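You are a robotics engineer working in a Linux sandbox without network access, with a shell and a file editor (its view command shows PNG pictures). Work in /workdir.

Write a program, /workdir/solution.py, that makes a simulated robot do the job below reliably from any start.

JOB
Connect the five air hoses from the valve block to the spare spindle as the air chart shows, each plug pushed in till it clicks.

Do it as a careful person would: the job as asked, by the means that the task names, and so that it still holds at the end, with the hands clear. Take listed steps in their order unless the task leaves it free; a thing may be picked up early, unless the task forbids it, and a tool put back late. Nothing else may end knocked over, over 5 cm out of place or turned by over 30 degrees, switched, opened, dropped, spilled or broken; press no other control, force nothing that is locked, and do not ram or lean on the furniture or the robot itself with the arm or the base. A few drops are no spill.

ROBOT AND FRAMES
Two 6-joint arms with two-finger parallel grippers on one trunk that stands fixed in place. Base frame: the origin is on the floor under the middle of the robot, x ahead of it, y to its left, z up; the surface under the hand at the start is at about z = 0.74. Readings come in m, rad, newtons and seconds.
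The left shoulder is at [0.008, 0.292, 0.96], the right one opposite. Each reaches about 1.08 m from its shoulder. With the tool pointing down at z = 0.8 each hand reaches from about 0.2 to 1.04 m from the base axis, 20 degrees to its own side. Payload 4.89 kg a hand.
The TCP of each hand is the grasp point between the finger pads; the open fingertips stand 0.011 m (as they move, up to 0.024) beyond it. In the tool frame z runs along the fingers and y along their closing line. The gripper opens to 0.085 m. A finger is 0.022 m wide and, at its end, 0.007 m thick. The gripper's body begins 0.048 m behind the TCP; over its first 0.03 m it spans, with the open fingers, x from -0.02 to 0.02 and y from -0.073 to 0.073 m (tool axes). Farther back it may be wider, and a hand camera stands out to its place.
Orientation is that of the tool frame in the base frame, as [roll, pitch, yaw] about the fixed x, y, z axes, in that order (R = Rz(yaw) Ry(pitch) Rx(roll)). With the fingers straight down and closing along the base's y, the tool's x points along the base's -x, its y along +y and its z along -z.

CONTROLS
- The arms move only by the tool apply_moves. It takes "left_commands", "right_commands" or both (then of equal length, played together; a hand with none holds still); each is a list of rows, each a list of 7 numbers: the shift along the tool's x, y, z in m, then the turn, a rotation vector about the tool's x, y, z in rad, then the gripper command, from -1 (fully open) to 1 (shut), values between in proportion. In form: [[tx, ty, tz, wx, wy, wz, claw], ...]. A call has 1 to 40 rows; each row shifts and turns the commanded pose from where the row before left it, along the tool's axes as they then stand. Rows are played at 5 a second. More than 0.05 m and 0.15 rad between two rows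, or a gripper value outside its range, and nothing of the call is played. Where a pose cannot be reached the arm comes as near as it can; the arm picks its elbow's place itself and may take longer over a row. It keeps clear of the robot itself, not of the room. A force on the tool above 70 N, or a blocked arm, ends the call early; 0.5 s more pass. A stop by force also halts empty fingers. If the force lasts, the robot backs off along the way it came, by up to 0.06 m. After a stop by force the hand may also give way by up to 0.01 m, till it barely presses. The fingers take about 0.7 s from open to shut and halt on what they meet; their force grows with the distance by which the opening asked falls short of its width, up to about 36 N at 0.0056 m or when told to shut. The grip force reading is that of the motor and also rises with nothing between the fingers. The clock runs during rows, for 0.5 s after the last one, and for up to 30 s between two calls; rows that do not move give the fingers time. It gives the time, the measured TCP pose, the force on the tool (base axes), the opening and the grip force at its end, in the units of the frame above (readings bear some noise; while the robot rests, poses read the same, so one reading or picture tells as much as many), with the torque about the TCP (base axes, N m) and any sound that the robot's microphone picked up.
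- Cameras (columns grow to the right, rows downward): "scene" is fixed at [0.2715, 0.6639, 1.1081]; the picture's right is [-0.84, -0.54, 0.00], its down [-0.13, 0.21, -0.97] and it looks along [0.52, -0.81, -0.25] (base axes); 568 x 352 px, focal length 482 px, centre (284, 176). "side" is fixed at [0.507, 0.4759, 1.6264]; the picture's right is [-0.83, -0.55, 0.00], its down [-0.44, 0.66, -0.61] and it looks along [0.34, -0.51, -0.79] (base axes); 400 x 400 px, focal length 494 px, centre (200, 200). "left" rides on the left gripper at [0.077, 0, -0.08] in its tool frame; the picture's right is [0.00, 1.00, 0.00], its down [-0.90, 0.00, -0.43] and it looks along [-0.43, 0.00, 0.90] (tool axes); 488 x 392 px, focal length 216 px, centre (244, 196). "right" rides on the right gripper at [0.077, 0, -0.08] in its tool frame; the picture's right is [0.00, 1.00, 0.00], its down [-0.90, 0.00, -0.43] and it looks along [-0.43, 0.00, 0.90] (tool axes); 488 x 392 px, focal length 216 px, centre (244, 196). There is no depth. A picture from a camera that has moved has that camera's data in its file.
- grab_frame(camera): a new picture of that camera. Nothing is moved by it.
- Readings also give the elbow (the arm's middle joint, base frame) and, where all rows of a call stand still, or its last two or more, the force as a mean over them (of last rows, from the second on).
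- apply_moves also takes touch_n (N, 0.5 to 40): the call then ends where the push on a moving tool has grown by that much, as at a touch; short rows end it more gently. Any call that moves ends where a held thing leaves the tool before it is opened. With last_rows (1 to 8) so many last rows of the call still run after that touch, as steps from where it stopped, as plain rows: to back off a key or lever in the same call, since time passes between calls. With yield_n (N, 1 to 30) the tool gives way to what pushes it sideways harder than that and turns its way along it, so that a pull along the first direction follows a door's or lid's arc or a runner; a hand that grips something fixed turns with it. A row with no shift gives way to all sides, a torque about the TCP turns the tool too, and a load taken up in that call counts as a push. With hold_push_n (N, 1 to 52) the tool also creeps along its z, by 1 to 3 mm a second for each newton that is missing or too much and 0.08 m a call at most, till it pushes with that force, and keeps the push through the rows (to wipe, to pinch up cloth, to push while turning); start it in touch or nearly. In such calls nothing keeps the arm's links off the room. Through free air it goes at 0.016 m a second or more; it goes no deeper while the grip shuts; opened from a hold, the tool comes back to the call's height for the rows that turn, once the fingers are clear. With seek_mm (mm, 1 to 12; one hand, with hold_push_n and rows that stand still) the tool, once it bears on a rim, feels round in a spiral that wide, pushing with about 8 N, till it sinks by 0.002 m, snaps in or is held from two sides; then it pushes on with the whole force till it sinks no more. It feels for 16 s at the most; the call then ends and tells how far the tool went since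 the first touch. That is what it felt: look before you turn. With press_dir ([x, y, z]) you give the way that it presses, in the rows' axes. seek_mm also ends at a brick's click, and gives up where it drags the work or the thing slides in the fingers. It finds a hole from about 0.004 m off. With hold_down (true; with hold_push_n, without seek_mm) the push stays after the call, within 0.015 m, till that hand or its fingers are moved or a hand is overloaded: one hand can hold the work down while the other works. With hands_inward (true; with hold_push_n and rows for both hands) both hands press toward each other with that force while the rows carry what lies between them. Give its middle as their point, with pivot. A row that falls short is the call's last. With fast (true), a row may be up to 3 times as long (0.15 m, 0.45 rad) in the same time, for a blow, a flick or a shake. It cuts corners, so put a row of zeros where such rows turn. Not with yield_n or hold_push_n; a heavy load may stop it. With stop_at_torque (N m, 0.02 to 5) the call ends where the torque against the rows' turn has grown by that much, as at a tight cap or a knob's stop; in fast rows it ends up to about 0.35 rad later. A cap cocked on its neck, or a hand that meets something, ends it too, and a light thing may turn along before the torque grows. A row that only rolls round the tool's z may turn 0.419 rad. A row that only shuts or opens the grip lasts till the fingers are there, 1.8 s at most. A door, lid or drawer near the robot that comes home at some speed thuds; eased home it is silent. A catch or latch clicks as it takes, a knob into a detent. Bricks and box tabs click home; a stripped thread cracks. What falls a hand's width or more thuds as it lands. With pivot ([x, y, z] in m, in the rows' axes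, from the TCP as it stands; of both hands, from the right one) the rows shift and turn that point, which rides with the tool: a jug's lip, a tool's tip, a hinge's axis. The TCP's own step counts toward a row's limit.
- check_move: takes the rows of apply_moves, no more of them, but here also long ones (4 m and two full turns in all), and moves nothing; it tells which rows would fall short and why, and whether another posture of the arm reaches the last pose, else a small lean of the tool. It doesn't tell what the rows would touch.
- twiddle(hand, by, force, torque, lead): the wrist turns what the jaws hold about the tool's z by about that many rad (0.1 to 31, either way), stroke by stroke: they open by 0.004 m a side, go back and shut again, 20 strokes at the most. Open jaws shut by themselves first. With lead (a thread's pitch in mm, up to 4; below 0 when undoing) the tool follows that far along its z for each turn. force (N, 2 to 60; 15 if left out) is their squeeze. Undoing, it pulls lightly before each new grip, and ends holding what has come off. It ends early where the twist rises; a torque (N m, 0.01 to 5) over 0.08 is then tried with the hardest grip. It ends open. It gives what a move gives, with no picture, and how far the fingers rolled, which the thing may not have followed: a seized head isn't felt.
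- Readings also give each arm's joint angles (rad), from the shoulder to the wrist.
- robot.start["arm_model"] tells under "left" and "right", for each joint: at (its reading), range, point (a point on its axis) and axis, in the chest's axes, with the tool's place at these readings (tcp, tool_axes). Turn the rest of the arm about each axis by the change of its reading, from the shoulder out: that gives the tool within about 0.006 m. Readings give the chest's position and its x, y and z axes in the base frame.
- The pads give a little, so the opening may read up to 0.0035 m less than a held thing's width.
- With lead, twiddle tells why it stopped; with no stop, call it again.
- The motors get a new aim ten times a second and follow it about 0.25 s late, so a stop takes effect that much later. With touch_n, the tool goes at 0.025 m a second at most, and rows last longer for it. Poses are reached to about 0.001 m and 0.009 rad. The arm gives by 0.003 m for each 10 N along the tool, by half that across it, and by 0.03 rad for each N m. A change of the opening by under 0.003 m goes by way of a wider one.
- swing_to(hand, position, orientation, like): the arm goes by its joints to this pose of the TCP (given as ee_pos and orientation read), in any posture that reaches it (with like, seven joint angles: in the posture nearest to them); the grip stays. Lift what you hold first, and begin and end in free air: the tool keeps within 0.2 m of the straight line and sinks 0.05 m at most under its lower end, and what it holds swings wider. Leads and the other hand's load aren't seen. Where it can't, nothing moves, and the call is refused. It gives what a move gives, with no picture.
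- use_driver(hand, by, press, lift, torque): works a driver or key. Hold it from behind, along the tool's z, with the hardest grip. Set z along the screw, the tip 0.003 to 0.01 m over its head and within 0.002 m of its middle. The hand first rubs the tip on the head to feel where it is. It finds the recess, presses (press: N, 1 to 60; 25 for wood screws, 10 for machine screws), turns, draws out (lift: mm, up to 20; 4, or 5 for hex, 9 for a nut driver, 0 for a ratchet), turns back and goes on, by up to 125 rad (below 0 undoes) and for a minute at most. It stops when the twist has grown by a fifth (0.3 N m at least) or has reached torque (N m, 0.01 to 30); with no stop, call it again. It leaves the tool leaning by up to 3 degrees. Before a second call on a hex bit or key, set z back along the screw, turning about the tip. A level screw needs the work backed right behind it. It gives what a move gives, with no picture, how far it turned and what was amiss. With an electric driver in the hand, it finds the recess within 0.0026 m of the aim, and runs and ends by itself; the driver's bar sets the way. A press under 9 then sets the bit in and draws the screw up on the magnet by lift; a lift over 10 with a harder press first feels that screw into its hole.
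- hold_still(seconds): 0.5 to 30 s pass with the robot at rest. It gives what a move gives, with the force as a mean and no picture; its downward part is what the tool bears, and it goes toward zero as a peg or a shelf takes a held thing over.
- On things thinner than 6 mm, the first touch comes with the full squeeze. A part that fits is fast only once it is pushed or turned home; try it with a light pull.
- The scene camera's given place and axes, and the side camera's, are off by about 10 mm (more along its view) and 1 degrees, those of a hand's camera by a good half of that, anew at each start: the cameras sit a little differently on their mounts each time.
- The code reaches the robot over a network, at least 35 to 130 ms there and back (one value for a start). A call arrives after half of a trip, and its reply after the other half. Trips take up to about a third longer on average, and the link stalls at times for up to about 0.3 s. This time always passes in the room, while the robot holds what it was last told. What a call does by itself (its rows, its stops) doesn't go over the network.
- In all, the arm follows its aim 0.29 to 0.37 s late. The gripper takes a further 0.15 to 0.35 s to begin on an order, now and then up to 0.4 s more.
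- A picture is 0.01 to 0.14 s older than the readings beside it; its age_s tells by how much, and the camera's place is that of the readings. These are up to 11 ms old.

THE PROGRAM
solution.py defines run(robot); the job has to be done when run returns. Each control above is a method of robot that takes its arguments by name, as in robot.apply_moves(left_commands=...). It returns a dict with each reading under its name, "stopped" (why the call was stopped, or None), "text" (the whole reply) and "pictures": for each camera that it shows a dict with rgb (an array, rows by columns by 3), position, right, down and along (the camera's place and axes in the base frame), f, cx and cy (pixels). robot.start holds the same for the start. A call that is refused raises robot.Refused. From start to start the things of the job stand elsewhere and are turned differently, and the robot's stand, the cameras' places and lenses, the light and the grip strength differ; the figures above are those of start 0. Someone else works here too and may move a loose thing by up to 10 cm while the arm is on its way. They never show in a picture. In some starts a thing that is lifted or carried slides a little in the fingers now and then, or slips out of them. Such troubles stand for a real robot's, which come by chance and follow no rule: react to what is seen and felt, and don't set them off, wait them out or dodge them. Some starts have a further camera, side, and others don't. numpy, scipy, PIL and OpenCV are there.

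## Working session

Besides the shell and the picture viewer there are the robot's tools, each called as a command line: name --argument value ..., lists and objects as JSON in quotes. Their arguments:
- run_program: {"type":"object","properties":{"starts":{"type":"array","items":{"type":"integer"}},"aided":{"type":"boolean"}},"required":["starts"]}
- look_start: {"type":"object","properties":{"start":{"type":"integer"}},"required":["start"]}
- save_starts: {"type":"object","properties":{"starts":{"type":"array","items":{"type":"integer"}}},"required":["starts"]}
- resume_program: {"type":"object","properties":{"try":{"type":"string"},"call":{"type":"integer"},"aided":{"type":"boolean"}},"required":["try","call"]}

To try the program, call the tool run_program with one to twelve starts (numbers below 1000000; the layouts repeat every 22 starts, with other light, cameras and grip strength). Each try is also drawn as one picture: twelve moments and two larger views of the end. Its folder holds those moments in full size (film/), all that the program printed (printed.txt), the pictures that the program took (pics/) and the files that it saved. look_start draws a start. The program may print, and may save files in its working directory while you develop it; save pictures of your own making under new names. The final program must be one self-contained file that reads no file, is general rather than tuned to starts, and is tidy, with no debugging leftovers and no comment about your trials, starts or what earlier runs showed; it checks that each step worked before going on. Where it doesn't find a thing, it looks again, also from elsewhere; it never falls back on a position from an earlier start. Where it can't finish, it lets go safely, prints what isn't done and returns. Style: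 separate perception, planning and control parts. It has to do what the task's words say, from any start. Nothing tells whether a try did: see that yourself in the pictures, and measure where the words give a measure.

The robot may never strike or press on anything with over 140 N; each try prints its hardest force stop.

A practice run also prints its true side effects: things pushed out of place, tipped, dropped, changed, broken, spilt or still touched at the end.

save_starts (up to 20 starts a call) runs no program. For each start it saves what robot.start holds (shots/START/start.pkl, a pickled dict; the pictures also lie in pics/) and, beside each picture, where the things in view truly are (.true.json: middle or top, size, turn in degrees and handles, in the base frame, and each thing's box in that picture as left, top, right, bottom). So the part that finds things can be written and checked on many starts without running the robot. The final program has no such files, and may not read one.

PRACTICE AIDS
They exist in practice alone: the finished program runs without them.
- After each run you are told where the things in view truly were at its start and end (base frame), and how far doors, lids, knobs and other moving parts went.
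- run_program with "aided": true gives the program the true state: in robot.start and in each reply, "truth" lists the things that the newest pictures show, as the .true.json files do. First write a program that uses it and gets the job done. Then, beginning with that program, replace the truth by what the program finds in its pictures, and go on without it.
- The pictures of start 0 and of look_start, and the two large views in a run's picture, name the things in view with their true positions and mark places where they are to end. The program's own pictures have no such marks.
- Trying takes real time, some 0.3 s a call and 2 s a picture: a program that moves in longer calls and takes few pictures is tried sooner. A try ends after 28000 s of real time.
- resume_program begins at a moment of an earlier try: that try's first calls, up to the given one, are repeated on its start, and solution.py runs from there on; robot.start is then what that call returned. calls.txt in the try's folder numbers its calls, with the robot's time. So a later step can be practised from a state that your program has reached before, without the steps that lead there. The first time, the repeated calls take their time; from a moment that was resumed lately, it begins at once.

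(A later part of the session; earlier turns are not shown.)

run_program --starts '[440011,440012,440013,440014,440015,440016,440017,440018,440019,440020,440021]'

```text
start 440011: the program ran to its end; ended at 518 s after 230 calls; force stops 0; side effects: none; picture: runs/029_start440011/film.png
truly, at the start (base frame, m): green air hose middle [0.703, 0.083, 0.745]; green hose plug middle [0.747, 0.413, 0.748], turned 172.0 degrees; green hose plug middle [0.649, -0.246, 0.748], turned -8.0 degrees; blue air hose middle [0.648, 0.085, 0.744]; blue hose plug middle [0.623, 0.405, 0.748], turned -176.0 degrees; blue hose plug middle [0.716, -0.227, 0.748], turned 19.0 degrees; orange air hose middle [0.733, -0.006, 0.745]; orange hose plug middle [0.717, 0.327, 0.748], turned -8.0 degrees; orange hose plug middle [0.741, -0.339, 0.748], turned -179.0 degrees; red air hose middle [0.84, -0.116, 0.744]; red hose plug middle [0.831, 0.206, 0.748], turned -176.0 degrees; red hose plug middle [0.843, -0.437, 0.748], turned 1.0 degrees; yellow air hose middle [0.854, 0.05, 0.744]; yellow hose plug middle [0.847, 0.384, 0.748], turned 2.0 degrees; yellow hose plug middle [0.858, -0.283, 0.748], turned -180.0 degrees
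truly, at the end (base frame, m): green air hose middle [0.703, -0.051, 0.762]; green hose plug middle [0.864, 0.081, 0.782], turned 97.0 degrees; green hose plug middle [0.864, -0.205, 0.782], turned -90.0 degrees; blue air hose middle [0.727, 0.045, 0.762]; blue hose plug middle [0.864, 0.243, 0.782], turned -98.0 degrees; blue hose plug middle [0.864, -0.151, 0.782], turned 81.0 degrees; orange air hose middle [0.702, -0.118, 0.759]; orange hose plug middle [0.864, 0.027, 0.782], turned -88.0 degrees; orange hose plug middle [0.864, -0.259, 0.782], turned -91.0 degrees; red air hose middle [0.711, 0.039, 0.756]; red hose plug middle [0.864, 0.189, 0.782], turned 90.0 degrees; red hose plug middle [0.864, -0.097, 0.782], turned -94.0 degrees; yellow air hose middle [0.733, -0.086, 0.758]; yellow hose plug middle [0.864, 0.135, 0.782], turned -90.0 degrees; yellow hose plug middle [0.864, -0.313, 0.782], turned -92.0 degrees

start 440012: the program ran to its end; ended at 514 s after 251 calls; force stops 0; side effects: none; picture: runs/029_start440012/film.png
truly, at the start (base frame, m): green air hose middle [0.715, -0.05, 0.744]; green hose plug middle [0.722, 0.283, 0.748], turned 0.0 degrees; green hose plug middle [0.707, -0.384, 0.748], turned 178.0 degrees; blue air hose middle [0.646, -0.103, 0.744]; blue hose plug middle [0.622, 0.217, 0.748], turned 156.0 degrees; blue hose plug middle [0.669, -0.424, 0.748], turned 13.0 degrees; orange air hose middle [0.781, -0.054, 0.745]; orange hose plug middle [0.774, 0.279, 0.748], turned -176.0 degrees; orange hose plug middle [0.802, -0.386, 0.748], turned -1.0 degrees; red air hose middle [0.803, -0.197, 0.746]; red hose plug middle [0.855, 0.12, 0.748], turned 171.0 degrees; red hose plug middle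 [0.762, -0.515, 0.748], turned -5.0 degrees; yellow air hose middle [0.791, -0.141, 0.745]; yellow hose plug middle [0.744, 0.184, 0.748], turned 175.0 degrees; yellow hose plug middle [0.864, -0.464, 0.748], turned 7.0 degrees
truly, at the end (base frame, m): green air hose middle [0.717, -0.139, 0.761]; green hose plug middle [0.864, -0.019, 0.782], turned -90.0 degrees; green hose plug middle [0.864, -0.305, 0.782], turned -89.0 degrees; blue air hose middle [0.725, -0.06, 0.762]; blue hose plug middle [0.864, 0.143, 0.782], turned -34.0 degrees; blue hose plug middle [0.864, -0.251, 0.782], turned -88.0 degrees; orange air hose middle [0.745, -0.147, 0.769]; orange hose plug middle [0.864, -0.073, 0.782], turned -91.0 degrees; orange hose plug middle [0.864, -0.359, 0.782], turned 89.0 degrees; red air hose middle [0.75, -0.11, 0.761]; red hose plug middle [0.864, 0.089, 0.782], turned 89.0 degrees; red hose plug middle [0.864, -0.197, 0.782], turned 93.0 degrees; yellow air hose middle [0.748, -0.169, 0.757]; yellow hose plug middle [0.864, 0.035, 0.782], turned -91.0 degrees; yellow hose plug middle [0.864, -0.413, 0.782], turned -91.0 degrees

start 440013: the program ran to its end; ended at 541 s after 257 calls; force stops 0; side effects: none; picture: runs/029_start440013/film.png
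truly, at the start (base frame, m): green air hose middle [0.696, 0.036, 0.745]; green hose plug middle [0.715, 0.368, 0.748], turned 173.0 degrees; green hose plug middle [0.649, -0.292, 0.748], turned -16.0 degrees; blue air hose middle [0.667, -0.086, 0.744]; blue hose plug middle [0.667, 0.232, 0.748], turned 171.0 degrees; blue hose plug middle [0.678, -0.405, 0.748], turned -6.0 degrees; orange air hose middle [0.729, -0.111, 0.744]; orange hose plug middle [0.739, 0.223, 0.748], turned -1.0 degrees; orange hose plug middle [0.717, -0.444, 0.748], turned 177.0 degrees; red air hose middle [0.805, -0.116, 0.745]; red hose plug middle [0.781, 0.201, 0.748], turned -3.0 degrees; red hose plug middle [0.862, -0.431, 0.748], turned -173.0 degrees; yellow air hose middle [0.836, 0.001, 0.744]; yellow hose plug middle [0.83, 0.334, 0.748], turned 1.0 degrees; yellow hose plug middle [0.795, -0.326, 0.748], turned 159.0 degrees
truly, at the end (base frame, m): green air hose middle [0.703, -0.104, 0.761]; green hose plug middle [0.864, 0.031, 0.782], turned -78.0 degrees; green hose plug middle [0.864, -0.255, 0.782], turned -94.0 degrees; blue air hose middle [0.726, -0.003, 0.763]; blue hose plug middle [0.864, 0.193, 0.782], turned 83.0 degrees; blue hose plug middle [0.864, -0.201, 0.782], turned -94.0 degrees; orange air hose middle [0.704, -0.185, 0.759]; orange hose plug middle [0.864, -0.023, 0.782], turned -87.0 degrees; orange hose plug middle [0.864, -0.309, 0.782], turned -89.0 degrees; red air hose middle [0.718, -0.03, 0.757]; red hose plug middle [0.864, 0.139, 0.782], turned -86.0 degrees; red hose plug middle [0.864, -0.147, 0.782], turned -91.0 degrees; yellow air hose middle [0.734, -0.134, 0.758]; yellow hose plug middle [0.864, 0.085, 0.782], turned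 -87.0 degrees; yellow hose plug middle [0.864, -0.363, 0.782], turned -91.0 degrees
Trying again: the fingers shut on nothing.

start 440014: the program ran to its end; ended at 490 s after 219 calls; force stops 0; side effects: none; picture: runs/029_start440014/film.png
truly, at the start (base frame, m): green air hose middle [0.651, -0.049, 0.744]; green hose plug middle [0.652, 0.284, 0.748], turned 1.0 degrees; green hose plug middle [0.649, -0.383, 0.748], turned 179.0 degrees; blue air hose middle [0.713, 0.002, 0.744]; blue hose plug middle [0.718, 0.323, 0.748], turned 15.0 degrees; blue hose plug middle [0.708, -0.32, 0.748], turned 107.0 degrees; orange air hose middle [0.842, 0.013, 0.744]; orange hose plug middle [0.814, 0.344, 0.748], turned -174.0 degrees; orange hose plug middle [0.854, -0.32, 0.748], turned 2.0 degrees; red air hose middle [0.773, -0.105, 0.744]; red hose plug middle [0.766, 0.217, 0.748], turned -179.0 degrees; red hose plug middle [0.783, -0.426, 0.748], turned 2.0 degrees; yellow air hose middle [0.79, -0.137, 0.746]; yellow hose plug middle [0.692, 0.18, 0.748], turned -148.0 degrees; yellow hose plug middle [0.852, -0.464, 0.748], turned 7.0 degrees
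truly, at the end (base frame, m): green air hose middle [0.702, -0.108, 0.761]; green hose plug middle [0.864, 0.031, 0.782], turned -88.0 degrees; green hose plug middle [0.864, -0.255, 0.782], turned -88.0 degrees; blue air hose middle [0.726, -0.002, 0.764]; blue hose plug middle [0.864, 0.193, 0.782], turned -30.0 degrees; blue hose plug middle [0.864, -0.201, 0.782], turned -86.0 degrees; orange air hose middle [0.712, -0.178, 0.761]; orange hose plug middle [0.864, -0.023, 0.782], turned -93.0 degrees; orange hose plug middle [0.864, -0.309, 0.782], turned -89.0 degrees; red air hose middle [0.71, -0.013, 0.758]; red hose plug middle [0.864, 0.139, 0.782], turned -48.0 degrees; red hose plug middle [0.864, -0.147, 0.782], turned -91.0 degrees; yellow air hose middle [0.733, -0.14, 0.757]; yellow hose plug middle [0.864, 0.085, 0.782], turned 91.0 degrees; yellow hose plug middle [0.864, -0.363, 0.782], turned -59.0 degrees

start 440015: the program ran to its end; ended at 530 s after 244 calls; force stops 0; side effects: none; picture: runs/029_start440015/film.png
truly, at the start (base frame, m): green air hose middle [0.628, -0.111, 0.744]; green hose plug middle [0.617, 0.222, 0.748], turned 3.0 degrees; green hose plug middle [0.636, -0.445, 0.748], turned -179.0 degrees; blue air hose middle [0.68, -0.018, 0.744]; blue hose plug middle [0.688, 0.303, 0.748], turned 150.0 degrees; blue hose plug middle [0.672, -0.34, 0.748], turned 7.0 degrees; orange air hose middle [0.758, -0.172, 0.744]; orange hose plug middle [0.72, 0.159, 0.748], turned 8.0 degrees; orange hose plug middle [0.796, -0.504, 0.748], turned -175.0 degrees; red air hose middle [0.848, -0.008, 0.744]; red hose plug middle [0.901, 0.309, 0.748], turned -10.0 degrees; red hose plug middle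 [0.803, -0.327, 0.748], turned 171.0 degrees; yellow air hose middle [0.826, -0.05, 0.745]; yellow hose plug middle [0.816, 0.281, 0.748], turned -6.0 degrees; yellow hose plug middle [0.827, -0.381, 0.748], turned 170.0 degrees
truly, at the end (base frame, m): green air hose middle [0.714, -0.126, 0.76]; green hose plug middle [0.864, 0.031, 0.782], turned -89.0 degrees; green hose plug middle [0.864, -0.255, 0.782], turned -93.0 degrees; blue air hose middle [0.726, -0.014, 0.761]; blue hose plug middle [0.864, 0.193, 0.782], turned -72.0 degrees; blue hose plug middle [0.864, -0.201, 0.782], turned -92.0 degrees; orange air hose middle [0.707, -0.191, 0.759]; orange hose plug middle [0.864, -0.023, 0.782], turned -89.0 degrees; orange hose plug middle [0.864, -0.309, 0.782], turned -90.0 degrees; red air hose middle [0.713, -0.004, 0.76]; red hose plug middle [0.864, 0.139, 0.782], turned 79.0 degrees; red hose plug middle [0.864, -0.147, 0.782], turned -93.0 degrees; yellow air hose middle [0.738, -0.129, 0.757]; yellow hose plug middle [0.864, 0.085, 0.782], turned -85.0 degrees; yellow hose plug middle [0.864, -0.363, 0.782], turned -93.0 degrees

start 440016: the program ran to its end; ended at 563 s after 265 calls; force stops 0; side effects: none; picture: runs/029_start440016/film.png
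truly, at the start (base frame, m): green air hose middle [0.705, -0.168, 0.745]; green hose plug middle [0.634, 0.156, 0.748], turned 6.0 degrees; green hose plug middle [0.756, -0.494, 0.748], turned 178.0 degrees; blue air hose middle [0.685, -0.033, 0.744]; blue hose plug middle [0.666, 0.286, 0.748], turned 12.0 degrees; blue hose plug middle [0.676, -0.354, 0.748], turned -178.0 degrees; orange air hose middle [0.864, -0.149, 0.744]; orange hose plug middle [0.861, 0.185, 0.748], turned 1.0 degrees; orange hose plug middle [0.864, -0.482, 0.748], turned 179.0 degrees; red air hose middle [0.781, -0.072, 0.744]; red hose plug middle [0.78, 0.25, 0.748], turned 180.0 degrees; red hose plug middle [0.785, -0.393, 0.748], turned 1.0 degrees; yellow air hose middle [0.842, -0.025, 0.744]; yellow hose plug middle [0.848, 0.308, 0.748], turned 0.0 degrees; yellow hose plug middle [0.834, -0.359, 0.748], turned 178.0 degrees
truly, at the end (base frame, m): green air hose middle [0.702, -0.121, 0.761]; green hose plug middle [0.864, 0.031, 0.782], turned 89.0 degrees; green hose plug middle [0.864, -0.255, 0.782], turned -103.0 degrees; blue air hose middle [0.726, 0.001, 0.767]; blue hose plug middle [0.864, 0.193, 0.782], turned -23.0 degrees; blue hose plug middle [0.864, -0.201, 0.782], turned -85.0 degrees; orange air hose middle [0.708, -0.197, 0.758]; orange hose plug middle [0.864, -0.023, 0.782], turned -87.0 degrees; orange hose plug middle [0.864, -0.309, 0.782], turned -89.0 degrees; red air hose middle [0.71, -0.007, 0.759]; red hose plug middle [0.864, 0.139, 0.782], turned -84.0 degrees; red hose plug middle [0.864, -0.147, 0.782], turned -88.0 degrees; yellow air hose middle [0.733, -0.133, 0.757]; yellow hose plug middle [0.864, 0.085, 0.782], turned -83.0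 degrees; yellow hose plug middle [0.864, -0.363, 0.781], turned -97.0 degrees

start 440017: the program ran to its end; ended at 630 s after 298 calls; force stops 0; side effects: none; picture: runs/029_start440017/film.png
truly, at the start (base frame, m): green air hose middle [0.634, -0.1, 0.744]; green hose plug middle [0.648, 0.233, 0.748], turned -2.0 degrees; green hose plug middle [0.618, -0.433, 0.748], turned 176.0 degrees; blue air hose middle [0.689, -0.116, 0.744]; blue hose plug middle [0.684, 0.206, 0.748], turned 153.0 degrees; blue hose plug middle [0.694, -0.437, 0.748], turned 9.0 degrees; orange air hose middle [0.758, 0.026, 0.744]; orange hose plug middle [0.791, 0.358, 0.748], turned -4.0 degrees; orange hose plug middle [0.723, -0.306, 0.748], turned 173.0 degrees; red air hose middle [0.764, -0.09, 0.746]; red hose plug middle [0.73, 0.226, 0.748], turned 19.0 degrees; red hose plug middle [0.755, -0.411, 0.748], turned 178.0 degrees; yellow air hose middle [0.85, -0.134, 0.744]; yellow hose plug middle [0.835, 0.199, 0.748], turned 3.0 degrees; yellow hose plug middle [0.864, -0.467, 0.748], turned -178.0 degrees
truly, at the end (base frame, m): green air hose middle [0.702, -0.121, 0.762]; green hose plug middle [0.864, 0.031, 0.782], turned -89.0 degrees; green hose plug middle [0.864, -0.255, 0.782], turned -92.0 degrees; blue air hose middle [0.725, -0.002, 0.769]; blue hose plug middle [0.864, 0.193, 0.782], turned -44.0 degrees; blue hose plug middle [0.864, -0.201, 0.782], turned -95.0 degrees; orange air hose middle [0.709, -0.146, 0.758]; orange hose plug middle [0.864, -0.023, 0.782], turned -90.0 degrees; orange hose plug middle [0.864, -0.309, 0.782], turned -91.0 degrees; red air hose middle [0.71, -0.013, 0.762]; red hose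 plug middle [0.864, 0.139, 0.782], turned -96.0 degrees; red hose plug middle [0.864, -0.147, 0.782], turned 90.0 degrees; yellow air hose middle [0.732, -0.142, 0.757]; yellow hose plug middle [0.864, 0.084, 0.782], turned -57.0 degrees; yellow hose plug middle [0.864, -0.363, 0.782], turned -93.0 degrees
Trying again: the blue plug did not click in.

start 440018: the program ran to its end; ended at 545 s after 244 calls; force stops 0; side effects: none; picture: runs/029_start440018/film.png
truly, at the start (base frame, m): green air hose middle [0.667, 0.01, 0.744]; green hose plug middle [0.671, 0.344, 0.748], turned 0.0 degrees; green hose plug middle [0.661, -0.323, 0.748], turned 178.0 degrees; blue air hose middle [0.649, -0.107, 0.744]; blue hose plug middle [0.66, 0.215, 0.748], turned 177.0 degrees; blue hose plug middle [0.639, -0.428, 0.748], turned -1.0 degrees; orange air hose middle [0.746, -0.021, 0.744]; orange hose plug middle [0.746, 0.313, 0.748], turned 1.0 degrees; orange hose plug middle [0.744, -0.354, 0.748], turned 179.0 degrees; red air hose middle [0.763, -0.113, 0.744]; red hose plug middle [0.761, 0.208, 0.748], turned 180.0 degrees; red hose plug middle [0.768, -0.435, 0.748], turned 2.0 degrees; yellow air hose middle [0.824, -0.049, 0.744]; yellow hose plug middle [0.8, 0.284, 0.748], turned 5.0 degrees; yellow hose plug middle [0.846, -0.382, 0.748], turned -177.0 degrees
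truly, at the end (base frame, m): green air hose middle [0.71, -0.074, 0.762]; green hose plug middle [0.864, 0.031, 0.782], turned -89.0 degrees; green hose plug middle [0.864, -0.255, 0.782], turned -92.0 degrees; blue air hose middle [0.729, -0.02, 0.762]; blue hose plug middle [0.864, 0.193, 0.782], turned -89.0 degrees; blue hose plug middle [0.864, -0.201, 0.782], turned -90.0 degrees; orange air hose middle [0.75, -0.144, 0.768]; orange hose plug middle [0.864, -0.023, 0.782], turned -90.0 degrees; orange hose plug middle [0.864, -0.309, 0.782], turned -90.0 degrees; red air hose middle [0.71, -0.006, 0.756]; red hose plug middle [0.864, 0.139, 0.782], turned 39.0 degrees; red hose plug middle [0.864, -0.147, 0.782], turned -93.0 degrees; yellow air hose middle [0.735, -0.134, 0.758]; yellow hose plug middle [0.864, 0.085, 0.782], turned -86.0 degrees; yellow hose plug middle [0.864, -0.363, 0.782], turned -91.0 degrees

start 440019: the program ran to its end; ended at 541 s after 251 calls; force stops 0; side effects: none; picture: runs/029_start440019/film.png
truly, at the start (base frame, m): green air hose middle [0.644, -0.094, 0.744]; green hose plug middle [0.634, 0.239, 0.748], turned 2.0 degrees; green hose plug middle [0.652, -0.428, 0.748], turned -179.0 degrees; blue air hose middle [0.765, -0.033, 0.744]; blue hose plug middle [0.785, 0.288, 0.748], turned 18.0 degrees; blue hose plug middle [0.745, -0.354, 0.748], turned 32.0 degrees; orange air hose middle [0.833, -0.233, 0.744]; orange hose plug middle [0.789, 0.096, 0.748], turned -178.0 degrees; orange hose plug middle [0.857, -0.563, 0.748], turned -5.0 degrees; red air hose middle [0.817, -0.14, 0.746]; red hose plug middle [0.875, 0.176, 0.748], turned 177.0 degrees; red hose plug middle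 [0.766, -0.456, 0.748], turned -3.0 degrees; yellow air hose middle [0.859, -0.071, 0.747]; yellow hose plug middle [0.845, 0.259, 0.748], turned -178.0 degrees; yellow hose plug middle [0.806, -0.389, 0.748], turned -31.0 degrees
truly, at the end (base frame, m): green air hose middle [0.702, -0.158, 0.762]; green hose plug middle [0.864, -0.019, 0.782], turned -90.0 degrees; green hose plug middle [0.864, -0.305, 0.782], turned -91.0 degrees; blue air hose middle [0.727, -0.053, 0.759]; blue hose plug middle [0.864, 0.143, 0.782], turned -93.0 degrees; blue hose plug middle [0.864, -0.251, 0.782], turned -89.0 degrees; orange air hose middle [0.703, -0.214, 0.759]; orange hose plug middle [0.864, -0.073, 0.782], turned -89.0 degrees; orange hose plug middle [0.864, -0.359, 0.781], turned -93.0 degrees; red air hose middle [0.709, -0.056, 0.759]; red hose plug middle [0.864, 0.089, 0.782], turned -89.0 degrees; red hose plug middle [0.864, -0.197, 0.782], turned -90.0 degrees; yellow air hose middle [0.737, -0.182, 0.759]; yellow hose plug middle [0.864, 0.035, 0.782], turned 90.0 degrees; yellow hose plug middle [0.864, -0.413, 0.782], turned 90.0 degrees

start 440020: the program ran to its end; ended at 589 s after 271 calls; force stops 0; side effects: none; picture: runs/029_start440020/film.png
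truly, at the start (base frame, m): green air hose middle [0.701, 0.056, 0.745]; green hose plug middle [0.683, 0.388, 0.748], turned 180.0 degrees; green hose plug middle [0.717, -0.276, 0.748], turned -2.0 degrees; blue air hose middle [0.636, -0.007, 0.744]; blue hose plug middle [0.657, 0.314, 0.748], turned 44.0 degrees; blue hose plug middle [0.616, -0.328, 0.748], turned 14.0 degrees; orange air hose middle [0.697, -0.039, 0.744]; orange hose plug middle [0.74, 0.291, 0.748], turned -3.0 degrees; orange hose plug middle [0.662, -0.369, 0.748], turned -178.0 degrees; red air hose middle [0.813, 0.025, 0.744]; red hose plug middle [0.867, 0.342, 0.748], turned 170.0 degrees; red hose plug middle [0.761, -0.293, 0.748], turned -9.0 degrees; yellow air hose middle [0.874, -0.13, 0.744]; yellow hose plug middle [0.858, 0.203, 0.748], turned 4.0 degrees; yellow hose plug middle [0.888, -0.463, 0.748], turned -178.0 degrees
truly, at the end (base frame, m): green air hose middle [0.702, -0.101, 0.763]; green hose plug middle [0.864, 0.031, 0.782], turned -90.0 degrees; green hose plug middle [0.864, -0.255, 0.782], turned -90.0 degrees; blue air hose middle [0.725, -0.006, 0.768]; blue hose plug middle [0.864, 0.193, 0.782], turned -90.0 degrees; blue hose plug middle [0.864, -0.201, 0.782], turned -90.0 degrees; orange air hose middle [0.704, -0.16, 0.76]; orange hose plug middle [0.864, -0.023, 0.782], turned -89.0 degrees; orange hose plug middle [0.864, -0.309, 0.782], turned -89.0 degrees; red air hose middle [0.711, -0.015, 0.758]; red hose plug middle [0.864, 0.139, 0.782], turned 59.0 degrees; red hose plug middle [0.864, -0.147, 0.782], turned -86.0 degrees; yellow air hose middle [0.733, -0.139, 0.757]; yellow hose plug middle [0.864, 0.085, 0.782], turned 88.0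 degrees; yellow hose plug middle [0.864, -0.363, 0.782], turned -91.0 degrees

start 440021: the program ran to its end; ended at 616 s after 294 calls; force stops 0; side effects: none; picture: runs/029_start440021/film.png
truly, at the start (base frame, m): green air hose middle [0.626, 0.046, 0.744]; green hose plug middle [0.631, 0.379, 0.748], turned 0.0 degrees; green hose plug middle [0.619, -0.288, 0.748], turned 178.0 degrees; blue air hose middle [0.775, 0.158, 0.745]; blue hose plug middle [0.809, 0.471, 0.748], turned 8.0 degrees; blue hose plug middle [0.659, -0.139, 0.748], turned 152.0 degrees; orange air hose middle [0.68, 0.014, 0.747]; orange hose plug middle [0.756, 0.324, 0.748], turned -26.0 degrees; orange hose plug middle [0.715, -0.31, 0.748], turned -168.0 degrees; red air hose middle [0.726, 0.068, 0.745]; red hose plug middle [0.686, 0.383, 0.748], turned 176.0 degrees; red hose plug middle [0.781, -0.246, 0.748], turned 3.0 degrees; yellow air hose middle [0.831, 0.027, 0.744]; yellow hose plug middle [0.848, 0.36, 0.748], turned -2.0 degrees; yellow hose plug middle [0.812, -0.306, 0.748], turned 176.0 degrees
truly, at the end (base frame, m): green air hose middle [0.718, -0.06, 0.766]; green hose plug middle [0.864, 0.131, 0.782], turned -89.0 degrees; green hose plug middle [0.864, -0.155, 0.782], turned -90.0 degrees; blue air hose middle [0.728, 0.095, 0.761]; blue hose plug middle [0.864, 0.293, 0.782], turned -86.0 degrees; blue hose plug middle [0.864, -0.101, 0.782], turned -90.0 degrees; orange air hose middle [0.707, -0.08, 0.762]; orange hose plug middle [0.864, 0.077, 0.782], turned -89.0 degrees; orange hose plug middle [0.865, -0.209, 0.782], turned -90.0 degrees; red air hose middle [0.71, 0.093, 0.759]; red hose plug middle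 [0.864, 0.239, 0.782], turned 89.0 degrees; red hose plug middle [0.864, -0.047, 0.782], turned -92.0 degrees; yellow air hose middle [0.732, -0.038, 0.757]; yellow hose plug middle [0.864, 0.185, 0.782], turned -82.0 degrees; yellow hose plug middle [0.864, -0.263, 0.781], turned -94.0 degrees
Trying again: the orange hose does not lie as it seemed to.
```

```bash
cd /workdir && for d in runs/028_* runs/029_*; do cmp -s $d/solution.py solution.py || echo "differs $d"; done; cmp solution.py solution_final_v10.py && echo same; cat runs/028_*/printed.txt runs/029_*/printed.txt | sort | uniq -c
```

```text
same
      1 Trying again: a pose was not reached.
      1 Trying again: the blue plug did not click in.
      1 Trying again: the fingers shut on nothing.
      1 Trying again: the green hose does not lie as it seemed to.
      1 Trying again: the hose is caught.
      1 Trying again: the orange hose does not lie as it seemed to.
      1 Trying again: the red plug has slid in the fingers.
```

View /workdir/runs/029_start440021/film.png

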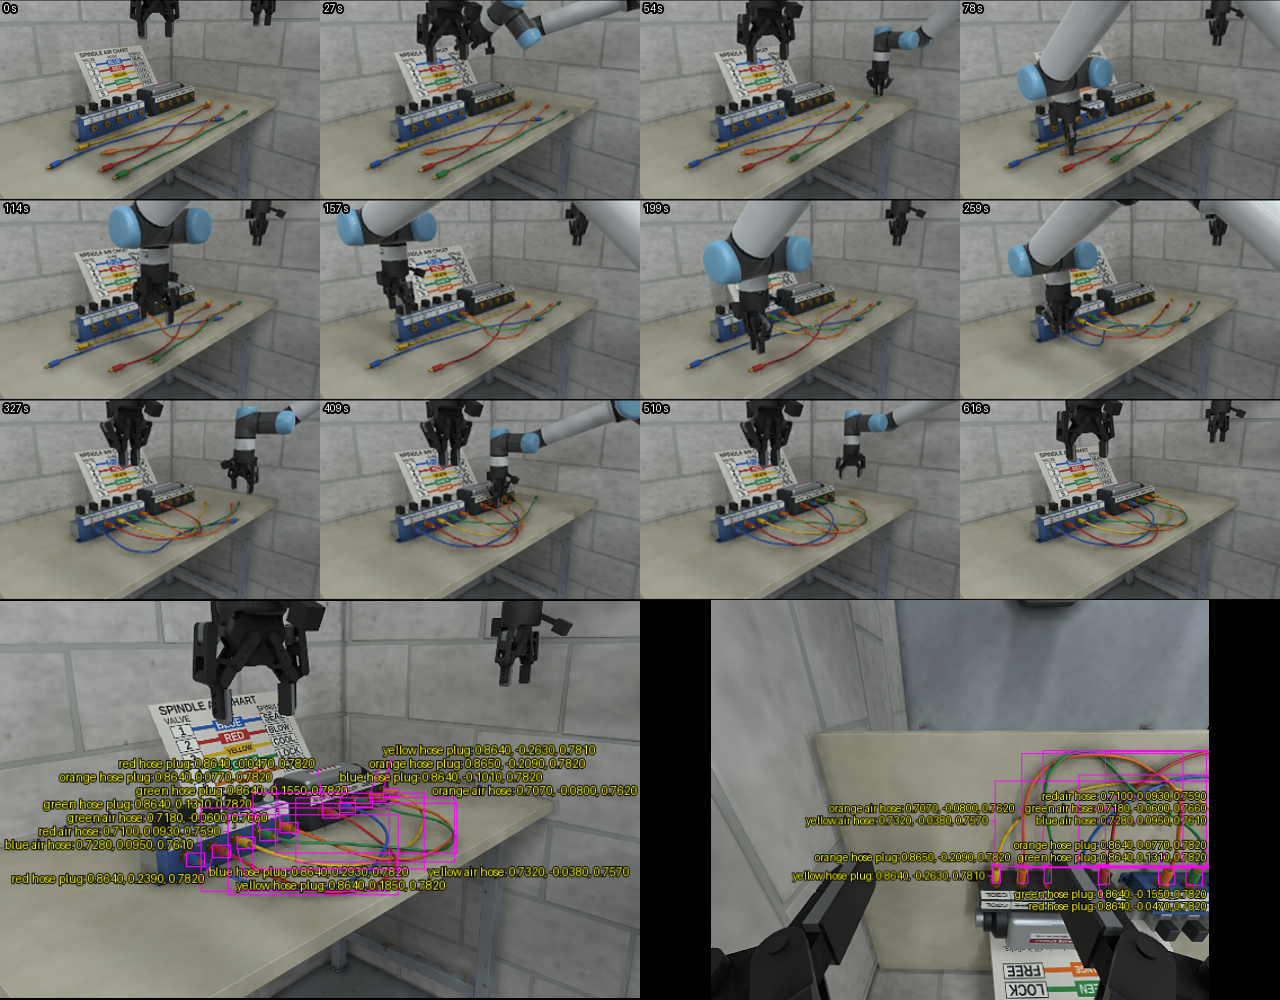

